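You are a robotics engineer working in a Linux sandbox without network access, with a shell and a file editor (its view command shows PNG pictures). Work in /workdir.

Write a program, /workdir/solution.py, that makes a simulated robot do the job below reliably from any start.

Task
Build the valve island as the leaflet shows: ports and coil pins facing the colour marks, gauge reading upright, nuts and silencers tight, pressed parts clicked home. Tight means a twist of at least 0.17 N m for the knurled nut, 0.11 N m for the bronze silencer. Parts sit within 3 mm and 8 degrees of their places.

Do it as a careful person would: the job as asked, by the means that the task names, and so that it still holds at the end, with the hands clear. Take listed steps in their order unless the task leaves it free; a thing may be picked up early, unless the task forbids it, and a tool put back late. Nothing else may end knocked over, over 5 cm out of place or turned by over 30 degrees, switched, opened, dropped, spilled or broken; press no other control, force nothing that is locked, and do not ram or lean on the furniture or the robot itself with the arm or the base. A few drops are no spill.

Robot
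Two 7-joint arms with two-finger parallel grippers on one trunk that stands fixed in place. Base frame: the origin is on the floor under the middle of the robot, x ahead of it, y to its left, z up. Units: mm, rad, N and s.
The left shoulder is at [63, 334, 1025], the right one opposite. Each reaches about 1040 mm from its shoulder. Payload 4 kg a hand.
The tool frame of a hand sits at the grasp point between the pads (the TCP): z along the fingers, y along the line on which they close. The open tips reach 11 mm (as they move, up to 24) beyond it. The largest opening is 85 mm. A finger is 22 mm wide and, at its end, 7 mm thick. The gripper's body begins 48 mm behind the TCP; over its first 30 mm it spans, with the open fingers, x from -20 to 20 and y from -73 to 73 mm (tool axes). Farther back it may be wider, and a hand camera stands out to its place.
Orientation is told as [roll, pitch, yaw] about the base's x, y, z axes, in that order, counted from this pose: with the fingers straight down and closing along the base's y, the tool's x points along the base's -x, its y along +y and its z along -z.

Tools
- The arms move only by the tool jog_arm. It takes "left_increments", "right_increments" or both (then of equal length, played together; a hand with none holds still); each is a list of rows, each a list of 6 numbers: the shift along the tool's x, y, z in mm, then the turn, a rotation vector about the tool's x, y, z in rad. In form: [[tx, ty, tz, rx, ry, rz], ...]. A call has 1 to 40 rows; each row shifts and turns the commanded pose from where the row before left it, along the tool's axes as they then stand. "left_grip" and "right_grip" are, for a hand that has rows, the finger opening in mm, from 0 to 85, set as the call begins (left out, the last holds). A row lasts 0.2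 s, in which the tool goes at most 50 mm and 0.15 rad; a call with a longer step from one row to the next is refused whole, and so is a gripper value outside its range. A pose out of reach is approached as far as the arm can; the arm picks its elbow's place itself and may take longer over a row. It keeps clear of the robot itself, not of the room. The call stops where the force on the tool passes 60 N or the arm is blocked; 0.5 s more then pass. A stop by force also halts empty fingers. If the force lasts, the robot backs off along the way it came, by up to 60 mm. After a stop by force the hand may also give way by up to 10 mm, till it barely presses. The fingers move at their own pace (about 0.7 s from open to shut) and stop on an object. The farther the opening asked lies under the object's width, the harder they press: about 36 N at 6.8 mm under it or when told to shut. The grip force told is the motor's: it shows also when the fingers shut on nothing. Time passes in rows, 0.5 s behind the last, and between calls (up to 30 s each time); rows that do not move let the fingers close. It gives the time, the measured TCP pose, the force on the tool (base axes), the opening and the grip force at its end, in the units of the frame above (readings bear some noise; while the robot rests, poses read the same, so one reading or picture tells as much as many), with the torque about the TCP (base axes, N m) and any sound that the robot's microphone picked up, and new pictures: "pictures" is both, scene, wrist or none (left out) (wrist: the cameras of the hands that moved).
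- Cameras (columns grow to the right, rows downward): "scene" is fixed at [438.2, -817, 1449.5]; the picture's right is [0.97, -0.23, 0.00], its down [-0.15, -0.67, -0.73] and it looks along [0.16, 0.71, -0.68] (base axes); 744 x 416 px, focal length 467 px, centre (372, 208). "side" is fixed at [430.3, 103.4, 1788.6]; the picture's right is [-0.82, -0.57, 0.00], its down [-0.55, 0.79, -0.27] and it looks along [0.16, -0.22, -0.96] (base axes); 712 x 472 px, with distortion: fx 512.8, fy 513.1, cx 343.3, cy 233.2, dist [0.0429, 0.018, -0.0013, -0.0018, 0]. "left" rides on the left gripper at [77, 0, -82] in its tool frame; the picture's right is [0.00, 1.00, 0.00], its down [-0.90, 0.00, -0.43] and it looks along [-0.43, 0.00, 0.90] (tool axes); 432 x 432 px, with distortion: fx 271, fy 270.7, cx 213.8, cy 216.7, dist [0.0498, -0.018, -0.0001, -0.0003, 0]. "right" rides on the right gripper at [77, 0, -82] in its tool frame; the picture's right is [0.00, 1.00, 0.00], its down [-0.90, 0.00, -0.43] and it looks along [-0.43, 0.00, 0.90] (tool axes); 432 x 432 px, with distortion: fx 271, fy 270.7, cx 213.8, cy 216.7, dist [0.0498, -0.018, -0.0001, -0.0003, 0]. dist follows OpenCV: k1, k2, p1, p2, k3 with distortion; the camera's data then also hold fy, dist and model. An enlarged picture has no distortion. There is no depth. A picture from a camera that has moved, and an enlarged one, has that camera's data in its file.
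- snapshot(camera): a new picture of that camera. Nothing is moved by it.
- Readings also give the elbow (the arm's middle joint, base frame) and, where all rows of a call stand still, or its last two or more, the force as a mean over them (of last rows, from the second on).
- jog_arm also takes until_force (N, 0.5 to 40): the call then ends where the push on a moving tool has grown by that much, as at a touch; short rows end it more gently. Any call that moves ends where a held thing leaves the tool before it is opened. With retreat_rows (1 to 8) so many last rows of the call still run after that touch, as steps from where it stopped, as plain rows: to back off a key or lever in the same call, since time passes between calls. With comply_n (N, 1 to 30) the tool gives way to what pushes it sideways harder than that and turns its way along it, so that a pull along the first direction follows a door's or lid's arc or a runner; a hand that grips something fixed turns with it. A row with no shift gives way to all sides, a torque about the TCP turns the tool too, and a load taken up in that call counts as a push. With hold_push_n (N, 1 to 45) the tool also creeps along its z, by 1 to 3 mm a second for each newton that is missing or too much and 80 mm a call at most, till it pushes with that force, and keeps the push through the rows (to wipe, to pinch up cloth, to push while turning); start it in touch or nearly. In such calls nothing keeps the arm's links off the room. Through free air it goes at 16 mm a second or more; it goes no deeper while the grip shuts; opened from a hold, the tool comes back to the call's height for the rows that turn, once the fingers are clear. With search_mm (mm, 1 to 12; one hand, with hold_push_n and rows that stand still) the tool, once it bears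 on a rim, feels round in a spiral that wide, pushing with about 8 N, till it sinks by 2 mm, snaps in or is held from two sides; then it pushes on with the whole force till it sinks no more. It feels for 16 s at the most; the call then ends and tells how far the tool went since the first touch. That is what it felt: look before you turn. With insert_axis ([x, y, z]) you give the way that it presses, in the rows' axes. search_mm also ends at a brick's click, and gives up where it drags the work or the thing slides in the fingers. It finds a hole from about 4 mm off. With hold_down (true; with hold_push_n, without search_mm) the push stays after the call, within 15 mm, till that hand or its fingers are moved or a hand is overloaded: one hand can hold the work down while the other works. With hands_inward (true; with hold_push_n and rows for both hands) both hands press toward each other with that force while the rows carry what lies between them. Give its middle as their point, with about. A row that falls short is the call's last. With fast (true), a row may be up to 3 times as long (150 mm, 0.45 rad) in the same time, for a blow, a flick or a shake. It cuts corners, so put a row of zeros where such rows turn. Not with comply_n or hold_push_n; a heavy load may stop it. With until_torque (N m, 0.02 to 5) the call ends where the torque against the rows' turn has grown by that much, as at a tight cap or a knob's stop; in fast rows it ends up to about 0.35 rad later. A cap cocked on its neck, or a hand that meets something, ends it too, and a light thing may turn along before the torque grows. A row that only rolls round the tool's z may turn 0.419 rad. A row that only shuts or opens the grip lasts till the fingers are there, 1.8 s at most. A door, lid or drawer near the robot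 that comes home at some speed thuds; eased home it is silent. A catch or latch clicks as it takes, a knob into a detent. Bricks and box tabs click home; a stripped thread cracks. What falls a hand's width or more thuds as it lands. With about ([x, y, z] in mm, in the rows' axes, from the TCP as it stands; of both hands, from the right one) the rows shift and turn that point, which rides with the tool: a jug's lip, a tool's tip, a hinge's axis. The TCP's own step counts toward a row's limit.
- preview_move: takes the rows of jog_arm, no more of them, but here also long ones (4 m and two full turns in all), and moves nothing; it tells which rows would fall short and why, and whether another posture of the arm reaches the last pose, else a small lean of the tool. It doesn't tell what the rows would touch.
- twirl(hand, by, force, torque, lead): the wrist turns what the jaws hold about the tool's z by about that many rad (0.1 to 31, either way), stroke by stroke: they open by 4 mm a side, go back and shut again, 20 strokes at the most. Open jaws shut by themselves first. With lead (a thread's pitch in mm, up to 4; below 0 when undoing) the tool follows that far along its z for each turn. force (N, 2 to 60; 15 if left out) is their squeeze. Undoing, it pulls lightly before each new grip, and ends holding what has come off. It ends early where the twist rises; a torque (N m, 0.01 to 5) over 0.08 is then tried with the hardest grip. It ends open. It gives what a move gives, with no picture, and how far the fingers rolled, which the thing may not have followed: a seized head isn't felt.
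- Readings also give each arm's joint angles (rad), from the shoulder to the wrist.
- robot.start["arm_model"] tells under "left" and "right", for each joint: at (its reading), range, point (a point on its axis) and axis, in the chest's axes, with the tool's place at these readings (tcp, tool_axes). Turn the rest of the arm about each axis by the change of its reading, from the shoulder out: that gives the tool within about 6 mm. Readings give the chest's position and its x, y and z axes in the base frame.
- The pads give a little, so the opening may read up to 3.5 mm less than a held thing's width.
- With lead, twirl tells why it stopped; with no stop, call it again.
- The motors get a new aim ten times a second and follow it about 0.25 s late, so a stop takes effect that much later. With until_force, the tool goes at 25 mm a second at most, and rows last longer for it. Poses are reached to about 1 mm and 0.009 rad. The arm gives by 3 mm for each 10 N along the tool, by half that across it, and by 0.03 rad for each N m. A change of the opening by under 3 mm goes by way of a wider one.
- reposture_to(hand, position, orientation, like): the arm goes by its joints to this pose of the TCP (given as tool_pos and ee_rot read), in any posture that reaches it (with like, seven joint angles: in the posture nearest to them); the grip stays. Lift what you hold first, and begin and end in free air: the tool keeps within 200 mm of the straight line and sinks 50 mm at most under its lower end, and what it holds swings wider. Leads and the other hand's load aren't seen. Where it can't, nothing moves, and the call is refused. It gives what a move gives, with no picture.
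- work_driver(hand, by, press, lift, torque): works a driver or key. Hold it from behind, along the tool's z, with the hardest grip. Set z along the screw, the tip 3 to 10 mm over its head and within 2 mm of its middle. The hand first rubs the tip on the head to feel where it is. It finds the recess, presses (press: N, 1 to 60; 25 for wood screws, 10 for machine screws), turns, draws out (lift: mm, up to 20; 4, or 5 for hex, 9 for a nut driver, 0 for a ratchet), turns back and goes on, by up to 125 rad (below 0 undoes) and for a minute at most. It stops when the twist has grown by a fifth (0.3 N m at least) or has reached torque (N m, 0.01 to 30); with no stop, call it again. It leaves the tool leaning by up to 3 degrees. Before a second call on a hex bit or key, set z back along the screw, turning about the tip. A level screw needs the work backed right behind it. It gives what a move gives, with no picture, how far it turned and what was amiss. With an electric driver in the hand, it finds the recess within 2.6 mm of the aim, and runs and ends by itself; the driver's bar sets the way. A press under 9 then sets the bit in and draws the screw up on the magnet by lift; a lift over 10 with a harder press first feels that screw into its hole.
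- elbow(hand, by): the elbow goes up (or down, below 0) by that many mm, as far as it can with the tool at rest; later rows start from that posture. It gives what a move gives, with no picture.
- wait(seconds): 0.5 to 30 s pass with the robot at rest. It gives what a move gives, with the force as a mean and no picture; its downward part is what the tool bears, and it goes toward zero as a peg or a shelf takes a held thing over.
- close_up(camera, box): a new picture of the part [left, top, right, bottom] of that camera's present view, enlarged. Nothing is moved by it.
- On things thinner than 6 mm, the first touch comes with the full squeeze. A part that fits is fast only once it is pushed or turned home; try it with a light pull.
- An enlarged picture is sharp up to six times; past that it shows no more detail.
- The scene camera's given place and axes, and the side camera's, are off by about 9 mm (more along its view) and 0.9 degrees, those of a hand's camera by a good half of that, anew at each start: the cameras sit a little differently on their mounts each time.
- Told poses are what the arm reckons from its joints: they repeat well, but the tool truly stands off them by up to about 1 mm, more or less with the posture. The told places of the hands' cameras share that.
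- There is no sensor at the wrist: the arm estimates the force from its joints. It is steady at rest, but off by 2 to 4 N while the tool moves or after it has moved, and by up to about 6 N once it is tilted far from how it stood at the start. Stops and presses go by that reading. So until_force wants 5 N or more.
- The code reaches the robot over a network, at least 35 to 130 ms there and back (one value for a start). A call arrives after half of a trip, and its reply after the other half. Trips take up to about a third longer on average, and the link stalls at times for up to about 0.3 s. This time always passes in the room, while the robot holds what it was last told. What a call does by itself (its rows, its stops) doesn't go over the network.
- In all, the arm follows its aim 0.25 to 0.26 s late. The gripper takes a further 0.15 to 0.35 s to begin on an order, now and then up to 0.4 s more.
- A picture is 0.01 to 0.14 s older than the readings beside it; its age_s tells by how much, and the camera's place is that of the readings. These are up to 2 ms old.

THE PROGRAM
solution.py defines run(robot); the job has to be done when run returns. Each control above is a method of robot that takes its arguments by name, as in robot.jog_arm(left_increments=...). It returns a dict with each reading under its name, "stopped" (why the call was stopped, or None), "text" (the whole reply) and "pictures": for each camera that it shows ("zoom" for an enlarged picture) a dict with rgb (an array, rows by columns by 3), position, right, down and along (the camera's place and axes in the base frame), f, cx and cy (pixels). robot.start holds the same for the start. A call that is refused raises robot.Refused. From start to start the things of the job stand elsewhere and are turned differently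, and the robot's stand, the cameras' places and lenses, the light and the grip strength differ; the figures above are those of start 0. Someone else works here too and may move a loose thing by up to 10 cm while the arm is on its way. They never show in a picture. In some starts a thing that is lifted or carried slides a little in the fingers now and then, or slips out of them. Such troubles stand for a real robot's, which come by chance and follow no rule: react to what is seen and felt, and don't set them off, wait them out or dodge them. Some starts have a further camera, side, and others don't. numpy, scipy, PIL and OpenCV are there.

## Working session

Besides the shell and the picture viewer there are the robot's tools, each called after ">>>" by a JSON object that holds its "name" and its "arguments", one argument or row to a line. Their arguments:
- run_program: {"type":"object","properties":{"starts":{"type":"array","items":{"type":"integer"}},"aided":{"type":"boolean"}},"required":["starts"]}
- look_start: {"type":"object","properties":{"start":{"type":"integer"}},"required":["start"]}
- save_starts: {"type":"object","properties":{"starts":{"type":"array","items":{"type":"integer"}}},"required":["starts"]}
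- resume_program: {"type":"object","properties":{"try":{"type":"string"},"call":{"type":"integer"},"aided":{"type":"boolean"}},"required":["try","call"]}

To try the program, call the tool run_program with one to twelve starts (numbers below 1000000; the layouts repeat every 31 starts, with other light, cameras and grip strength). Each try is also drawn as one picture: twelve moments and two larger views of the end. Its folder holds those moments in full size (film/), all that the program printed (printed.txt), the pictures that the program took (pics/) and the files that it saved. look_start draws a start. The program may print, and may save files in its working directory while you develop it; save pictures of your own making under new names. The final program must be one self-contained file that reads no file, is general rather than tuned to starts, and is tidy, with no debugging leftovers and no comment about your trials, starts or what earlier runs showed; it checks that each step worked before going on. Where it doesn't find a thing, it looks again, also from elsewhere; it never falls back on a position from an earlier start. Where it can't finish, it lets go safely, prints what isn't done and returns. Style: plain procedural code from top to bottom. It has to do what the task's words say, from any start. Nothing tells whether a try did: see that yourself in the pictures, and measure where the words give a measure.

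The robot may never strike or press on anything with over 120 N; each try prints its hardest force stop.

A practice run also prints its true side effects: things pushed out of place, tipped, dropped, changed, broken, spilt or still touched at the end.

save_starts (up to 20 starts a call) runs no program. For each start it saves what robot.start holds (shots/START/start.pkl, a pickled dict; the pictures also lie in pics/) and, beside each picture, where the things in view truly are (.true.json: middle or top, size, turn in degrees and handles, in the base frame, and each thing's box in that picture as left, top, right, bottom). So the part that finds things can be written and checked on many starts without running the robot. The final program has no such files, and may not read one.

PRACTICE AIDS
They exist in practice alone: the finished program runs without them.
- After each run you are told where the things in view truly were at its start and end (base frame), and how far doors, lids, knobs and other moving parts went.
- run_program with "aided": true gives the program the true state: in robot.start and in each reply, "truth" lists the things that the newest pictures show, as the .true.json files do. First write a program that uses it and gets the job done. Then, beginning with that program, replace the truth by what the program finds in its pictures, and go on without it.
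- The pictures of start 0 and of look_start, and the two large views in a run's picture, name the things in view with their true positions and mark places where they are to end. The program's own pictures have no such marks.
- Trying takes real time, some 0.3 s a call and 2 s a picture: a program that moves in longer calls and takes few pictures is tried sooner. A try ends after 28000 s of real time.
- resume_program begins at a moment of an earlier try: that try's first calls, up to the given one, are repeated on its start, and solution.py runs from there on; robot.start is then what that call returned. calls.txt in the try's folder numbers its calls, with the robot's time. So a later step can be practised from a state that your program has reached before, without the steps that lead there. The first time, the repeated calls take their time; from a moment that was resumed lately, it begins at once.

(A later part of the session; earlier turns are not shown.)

```bash
cd /workdir && for s in 941 932 935 936 939; do echo "--- $s"; grep -E ">> (LEG|nudge|propped|way up -|search|bear False)|held thing|STEP" runs/063_start$s/log.txt | grep -v "way up" | awk '/STEP/{if(n>1)printf "%s",buf; buf="";n=0;next} /LEG/{n++} {buf=buf substr($0,1,135) "\n"} END{if(n>1)printf "%s",buf}'; done; grep -l "bear False" runs/063_*/log.txt
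```

```text
--- 941
>> propped (330, 386) 0.0 0.0 None None
>> propped (219, 173) 0.0 0.0 None None
>> LEG red valve left c0.2 w30 o44/44 -14/10>0/10  [539.33 268.64 740.  ] tilt0 score0.53
  #58 lead_in/carry/move {'left': 15} t 120.6 [576.2, 197.3, 823.1] -9/10 F [-1.4, -1.0, -0.3] M -0.01 w 0.0 35.5 q [-0.4  1.1 -1.2  1.
>> propped (165, 283) 0.0 0.0 None None
>> propped (145, 255) 0.0 0.0 None None
>> propped (186, 232) 0.0 0.0 None None
>> propped (263, 103) 0.0 0.0 None None
>> propped (316, 377) 0.0 0.0 None None
>> propped (274, 388) 0.0 0.0 None None
>> propped (292, 269) 0.0 0.0 None None
>> propped (201, 128) 0.0 0.0 None None
>> propped (131, 249) 0.0 0.0 None None
>> LEG red valve left c9.9 w9 o23/23 -63/-29>-75/60  [547.04 271.7  755.  ] tilt90 score0.47
>> propped (419, 226) 0.0 0.0 None None
>> propped (394, 232) 0.0 0.0 None None
>> propped (222, 109) 0.0 0.0 None None
>> LEG green valve left c9.9 w30 o44/44 -1/40>-90/40 STAGE [752.28 229.56 740.  ] tilt0 score0.56
>> propped (43, 174) 0.1 0.0 None None
>> propped (44, 150) 0.1 0.0 None None
>> LEG green valve right c1.0 w30 o44/39 90/20>0/20  [ 535.31 -199.26  740.  ] tilt0 score0.49
>> propped (419, 74) 0.0 0.0 None None
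>> propped (275, 173) 0.0 0.0 None None
>> propped (319, 101) 0.0 0.0 None None
>> propped (395, 82) 0.0 0.0 None None
>> propped (344, 95) 0.0 0.0 None None
>> propped (370, 89) 0.0 0.0 None None
>> propped (295, 109) 0.0 0.0 None None
>> propped (255, 162) 0.0 0.0 None None
>> propped (351, 114) 0.0 0.0 None None
>> LEG coil left c6.2 w22 o36/36 -48/10>-90/10 STAGE [664.29 171.47 740.1 ] tilt0 score0.67
>> propped (342, 189) 0.0 0.0 None None
>> propped (55, 245) 0.12 0.0 None None
>> propped (56, 220) 0.12 0.0 None None
>> propped (234, 229) 0.0 0.0 None None
>> propped (57, 195) 0.09 0.0 None None
>> propped (261, 242) 0.0 0.0 None None
>> LEG coil right c0.2 w22 o36/36 91/20>0/20  [520.58   3.78 740.1 ] tilt0 score0.52
>> propped (356, 96) 0.32 0.19 coupling 0.34
>> propped (364, 120) 0.0 0.0 None None
>> LEG nut right c0.1 w24 o38/38 50/20>60/20  [ 557.74 -324.41  740.1 ] tilt0 score0.57
  #384 lead_in/carry/move {'right': 24} t 747.5 [562.7, -173.9, 815.0] 55/20 F [-0.6, 0.3, 0.7] M 0.21 w 0.0 35.2 q [-0.5  1.  -1.2  1.
>> propped (292, 278) 0.33 0.0 None None
>> propped (188, 48) 0.0 0.0 None None
>> propped (230, 57) 0.0 0.0 None None
>> propped (157, 376) 0.0 0.0 None None
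>> propped (121, 364) 0.0 0.0 None None
>> propped (135, 301) 0.0 0.0 None None
>> propped (38, 319) 0.0 0.0 None None
>> LEG nut right c0.3 w24 o38/38 -10/20>60/20  [ 787.58 -501.94  740.1 ] tilt0 score0.60
>> propped (112, 381) 0.0 0.0 None None
>> LEG nut left c14.3 w24 o38/38 -100/50>60/-40 STAGE [ 534.64 -265.22  755.1 ] tilt180 score0.48
>> propped (329, 100) 0.15 0.0 None None
>> propped (315, 78) 0.08 0.0 None None
>> LEG nut left c3.7 w24 o38/38 -120/-40>-40/50  [524.7  228.52 751.9 ] tilt90 score0.57
  #459 lead_in/carry/move {'left': 29} t 902.1 [582.9, -54.8, 849.2] -40/50 F [-0.6, 0.6, 0.0] M -0.07 w 0.0 35.6 q [-0.1  1.4 -1.5  2.
>> propped (138, 106) 0.0 0.0 None None
>> propped (123, 117) 0.0 0.0 None None
>> propped (173, 77) 0.0 0.0 None None
>> propped (189, 68) 0.0 0.0 None None
>> propped (155, 89) 0.0 0.0 None None
>> propped (320, 379) 0.0 0.0 None None
>> propped (74, 150) 0.0 0.0 None None
>> propped (12, 195) 0.0 0.0 None None
>> propped (202, 48) 0.0 0.0 None None
>> propped (305, 389) 0.0 0.0 None None
>> LEG nut right c0.1 w24 o38/38 70/20>60/20  [573.98  -1.29 740.1 ] tilt0 score0.58
  #475 lead_in/carry/move {'right': 17} t 933.1 [569.7, -49.0, 814.4] 66/20 F [0.7, -2.4, 0.8] M 0.22 w 0.0 31.5 q [-0.2  1.  -1.1  1.6
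>> propped (302, 95) 0.0 0.0 None None
>> propped (349, 117) 0.0 0.0 None None
>> propped (125, 367) 0.0 0.0 None None
>> LEG nut right c0.1 w24 o38/38 70/20>60/20  [571.6  -29.98 740.1 ] tilt0 score0.57
  #489 lead_in/carry/move {'right': 16} t 957.1 [663.3, -103.0, 892.3] 60/20 F [-0.1, -1.5, 1.3] M 0.19 w 0.0 35.2 q [-0.3  1.1 -1.2  1
>> propped (216, 151) 0.07 0.0 None None
>> propped (198, 146) 0.07 0.0 None None
>> propped (180, 140) 0.07 0.0 None None
>> propped (162, 134) 0.05 0.0 None None
>> propped (233, 159) 0.07 0.0 None None
>> propped (95, 110) 0.09 0.0 None None
>> propped (144, 129) 0.1 0.0 None None
>> propped (251, 166) 0.05 0.0 None None
>> propped (112, 117) 0.09 0.0 None None
>> propped (78, 104) 0.0 0.0 None None
>> propped (268, 173) 0.07 0.0 None None
>> propped (291, 275) 0.0 0.0 None None
>> propped (300, 185) 0.15 0.0 None None
>> propped (308, 224) 0.0 0.0 None None
>> propped (387, 309) 0.0 0.0 None None
>> LEG nut right c0.1 w24 o38/38 60/20>60/20  [573.   -83.64 740.1 ] tilt0 score0.56
  #503 lead_in/carry/move {'right': 15} t 986.1 [656.3, -101.1, 893.9] 60/20 F [-0.2, -2.0, 1.0] M 0.27 w 0.0 35.8 q [-0.3  1.  -1.2  1
>> propped (220, 146) 0.07 0.0 None None
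>> propped (202, 141) 0.07 0.0 None None
>> propped (185, 135) 0.06 0.0 None None
>> propped (167, 129) 0.08 0.0 None None
>> propped (237, 154) 0.07 0.0 None None
>> propped (103, 105) 0.0 0.0 None None
>> propped (149, 124) 0.08 0.0 None None
>> propped (254, 161) 0.06 0.0 None None
>> propped (131, 117) 0.0 0.0 None None
>> propped (86, 99) 0.0 0.0 None None
>> propped (271, 168) 0.06 0.0 None None
>> propped (288, 175) 0.21 0.0 None None
>> propped (296, 270) 0.0 0.0 None None
>> propped (305, 181) 0.15 0.0 None None
>> propped (68, 94) 0.0 0.0 None None
>> propped (376, 288) 0.0 0.0 None None
>> propped (419, 130) 0.0 0.0 None None
>> LEG nut right c0.1 w24 o38/38 60/20>60/20  [572.24 -96.53 740.1 ] tilt0 score0.57
--- 932
>> LEG yellow valve left c4.6 w9 o23/23 88/10>-90/10  [668.62 468.25 740.  ] tilt0 score0.46
  #79 lead_in/carry/move {'left': 40} t 150.7 [567.9, 371.4, 851.5] 35/3 F [-0.5, 0.8, 0.3] M 0.0 w 0.0 32.3 q [-0.7  1.2 -1.4  1.5  1.
>> propped (320, 47) 0.0 0.0 None None
>> propped (211, 247) 0.28 0.0 None None
>> LEG yellow valve left c3.2 w30 o44/39 -44/-20>180/-20  [577.86 420.82 740.  ] tilt0 score0.42
>> propped (201, 203) 0.0 0.0 None None
>> propped (187, 193) 0.0 0.0 None None
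>> propped (328, 222) 0.0 0.0 None None
>> LEG green valve left c3.1 w9 o23/23 -7/20>-75/20  [719.98 283.56 740.  ] tilt0 score0.51
  #115 lead_in/carry/move {'left': 31} t 223.4 [636.7, 293.0, 852.9] -7/20 F [0.5, 1.4, 1.0] M -0.11 w 0.0 28.7 q [-0.6  1.  -1.3  1.7 
>> propped (228, 92) 0.0 0.0 None None
>> propped (239, 188) 0.0 0.0 None None
>> propped (188, 137) 0.0 0.0 None None
>> propped (162, 253) 0.0 0.0 None None
>> propped (177, 193) 0.0 0.0 None None
>> propped (324, 215) 0.0 0.0 None None
>> LEG green valve left c16.0 w29 o43/43 -19/40>-150/-50 STAGE [775.13 270.91 755.  ] tilt90 score0.51
>> propped (208, 209) 0.29 0.0 None None
>> propped (63, 261) 0.14 0.0 None None
>> propped (62, 221) 0.0 0.0 None None
>> propped (205, 208) 0.32 0.0 None None
>> LEG green valve left c7.8 w9 o23/23 -52/48>-165/-40  [529.76 203.71 770.  ] tilt90 score0.32
>> LEG nut right c0.8 w24 o38/38 30/30>70/30  [ 581.22 -435.44  740.1 ] tilt0 score0.63
  #356 lead_in/carry/move {'right': 37} t 688.5 [568.5, 75.7, 830.4] 68/29 F [-0.4, 0.9, 0.5] M 0.02 w 0.0 30.2 q [-0.1  1.2 -1.3  1.5 
>> propped (140, 386) 0.07 0.0 None None
>> propped (126, 374) 0.07 0.0 None None
>> propped (163, 363) 0.0 0.0 None None
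>> propped (185, 229) 0.0 0.0 None None
>> LEG nut right c12.6 w24 o38/38 -0/24>70/24 STAGE [734.98 -85.57 740.1 ] tilt0 score0.62
>> propped (370, 270) 0.14 0.0 None None
>> propped (88, 24) 0.0 0.0 None None
>> LEG nut left c0.0 w24 o38/38 -70/20>-30/20  [520.26  -0.03 740.1 ] tilt0 score0.63
>> LEG nut right c1.1 w24 o38/38 10/20>60/20  [ 568.02 -126.99  740.1 ] tilt0 score0.54
  #447 lead_in/carry/move {'right': 19} t 860.3 [565.6, -72.4, 815.0] 25/18 F [-0.8, 0.9, -0.8] M 0.0 w 0.0 32.9 q [-0.1  1.  -1.   1.7
>> propped (118, 366) 0.08 0.0 None None
>> propped (134, 375) 0.09 0.0 None None
>> LEG nut right c0.8 w24 o38/38 30/20>60/20  [ 562.37 -118.91  740.1 ] tilt0 score0.56
>> LEG nut right c16.0 w24 o38/38 0/50>-60/-40 STAGE [597.38  43.84 755.1 ] tilt180 score0.52
>> propped (110, 106) 0.14 0.0 None None
>> propped (124, 84) 0.09 0.0 None None
>> LEG nut right c4.2 w24 o38/38 118/-40>90/50  [ 516.86 -218.54  751.9 ] tilt90 score0.60
--- 935
>> LEG coil left c8.8 w22 o36/36 39/0>-90/-0 STAGE [741.81 212.2  740.1 ] tilt0 score0.67
>> propped (352, 126) 0.0 0.0 None None
>> propped (356, 260) 0.0 0.0 None None
>> propped (69, 258) 0.1 0.0 None None
>> propped (71, 196) 0.1 0.0 None None
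>> propped (71, 221) 0.1 0.0 None None
>> LEG coil right c0.4 w22 o36/36 90/20>0/20  [555.5    1.14 740.1 ] tilt0 score0.52
>> propped (232, 367) 0.0 0.0 None None
>> propped (216, 242) 0.0 0.0 None None
>> propped (186, 231) 0.0 0.0 None None
>> propped (373, 225) 0.0 0.0 None None
>> LEG silencer right c15.1 w19 o28/33 -20/20>70/20 STAGE [784.73 -85.87 740.  ] tilt0 score0.50
>> propped (300, 89) 0.0 0.0 None None
>> propped (75, 242) 0.07 0.0 None None
>> propped (82, 264) 0.1 0.0 None None
>> LEG silencer right c0.0 w20 o34/34 70/20>70/20  [556.35  -0.44 740.  ] tilt0 score0.48
>> propped (169, 235) 0.0 0.0 None None
>> propped (194, 351) 0.0 0.0 None None
>> propped (113, 359) 0.0 0.0 None None
>> propped (146, 238) 0.0 0.0 None None
>> propped (187, 272) 0.0 0.0 None None
>> propped (130, 250) 0.0 0.0 None None
>> propped (172, 336) 0.0 0.0 None None
>> propped (76, 257) 0.0 0.0 None None
>> LEG gauge right c6.8 w39 o53/53 2/20>15/20 STAGE [ 798.57 -401.02  740.  ] tilt0 score0.69
>> propped (76, 217) 0.0 0.0 None None
>> propped (89, 175) 0.07 0.0 None None
>> propped (96, 153) 0.07 0.0 None None
>> LEG gauge right c0.3 w39 o53/53 103/20>-15/20  [556.58   0.47 740.  ] tilt0 score0.71
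--- 936
>> propped (195, 217) 0.0 0.0 None None
>> propped (238, 226) 0.0 0.0 None None
>> propped (162, 237) 0.0 0.0 None None
>> propped (257, 260) 0.0 0.0 None None
>> LEG nut right c12.8 w24 o38/38 -0/24>70/24 STAGE [ 784.27 -190.02  740.1 ] tilt0 score0.58
>> propped (350, 128) 0.0 0.0 None None
>> propped (307, 94) 0.31 0.3 coupling 0.5
>> propped (377, 195) 0.0 0.0 None None
>> propped (408, 269) 0.0 0.0 None None
>> propped (74, 241) 0.07 0.0 None None
>> propped (325, 114) 0.0 0.0 None None
>> LEG nut right c0.3 w24 o38/38 70/30>60/30  [555.96   0.87 740.1 ] tilt0 score0.57
>> propped (250, 332) 0.0 0.0 None None
>> propped (167, 335) 0.0 0.0 None None
>> propped (165, 254) 0.0 0.0 None None
>> propped (183, 215) 0.0 0.0 None None
>> propped (246, 251) 0.0 0.0 None None
>> propped (276, 312) 0.0 0.0 None None
>> propped (131, 230) 0.0 0.0 None None
>> propped (91, 320) 0.0 0.0 None None
>> propped (304, 225) 0.0 0.0 None None
>> LEG gauge right c8.8 w39 o53/53 1/20>30/20 STAGE [ 791.44 -362.2   740.  ] tilt0 score0.63
>> propped (59, 176) 0.0 0.0 None None
>> propped (43, 193) 0.0 0.0 None None
>> propped (389, 228) 0.0 0.0 None None
>> propped (287, 325) 0.0 0.0 None None
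>> propped (158, 70) 0.1 0.0 None None
>> propped (119, 111) 0.0 0.0 None None
>> propped (135, 94) 0.08 0.0 None None
>> LEG gauge right c1.6 w39 o53/53 135/20>-45/20  [556.67   0.56 740.  ] tilt0 score0.62
--- 939
>> propped (381, 228) 0.13 0.0 None None
>> propped (392, 193) 0.13 0.0 None None
>> propped (372, 256) 0.13 0.0 None None
>> LEG nut left c0.0 w24 o38/38 -70/10>-30/10  [471.48 229.86 740.1 ] tilt0 score0.68
>> propped (12, 265) 0.0 0.0 None None
>> LEG nut right c0.2 w24 o38/38 50/20>70/20  [ 476.56 -335.87  740.1 ] tilt0 score0.71
runs/063_start936/log.txt
```

```bash
cd /workdir && cat mk.sh && diff -r src src_063 && echo same
```

```text
#!/bin/bash
cd /workdir
python3 - "$@" <<'PY'
import sys,glob,re
src='\n\n\n'.join(open(f).read().strip('\n') for f in sorted(glob.glob('src/*.py')))+'\n'
open('dev/lib.py','w').write(src)
if len(sys.argv)>1:
    src+=''.join('\n\n'+open(f).read() for f in ['dev/hooks.py']+sys.argv[1:])
else:
    src=re.sub(r'^ +note\(.*\n','',src,flags=re.M).replace('def note(*a): pass\n\n\n','')
open('solution.py','w').write(src)
PY
python3 -m py_compile solution.py
same
```

```bash
cd /workdir && ./mk.sh && cp solution.py solution_064.py && wc solution.py && awk 'length>120' solution.py | wc -l && grep -nE "note\(|DBG|dbg|open\(|pickle|truth|TODO|start [0-9]|trial" solution.py | head; python3 -m pyflakes solution.py 2>&1 | head; grep -n "^import\|^from" solution.py; grep -n "print(" solution.py
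```

```text
  2244  13742 108247 solution.py
0
2111:        stand_in_open(in_danger_from(part))
2150:def stand_in_open(part):
2179:        stand_in_open(part)
python3.13: No module named pyflakes
5:from functools import lru_cache
7:import cv2
8:import numpy as np
9:from numpy.linalg import inv, norm
10:from scipy.optimize import least_squares
11:from scipy.spatial.transform import Rotation
2221:            print(f"While withdrawing: {trouble}.")
2244:    print("Not done: " + "; ".join(world["faults"]) + "." if world["faults"] else "The valve island is built.")
```

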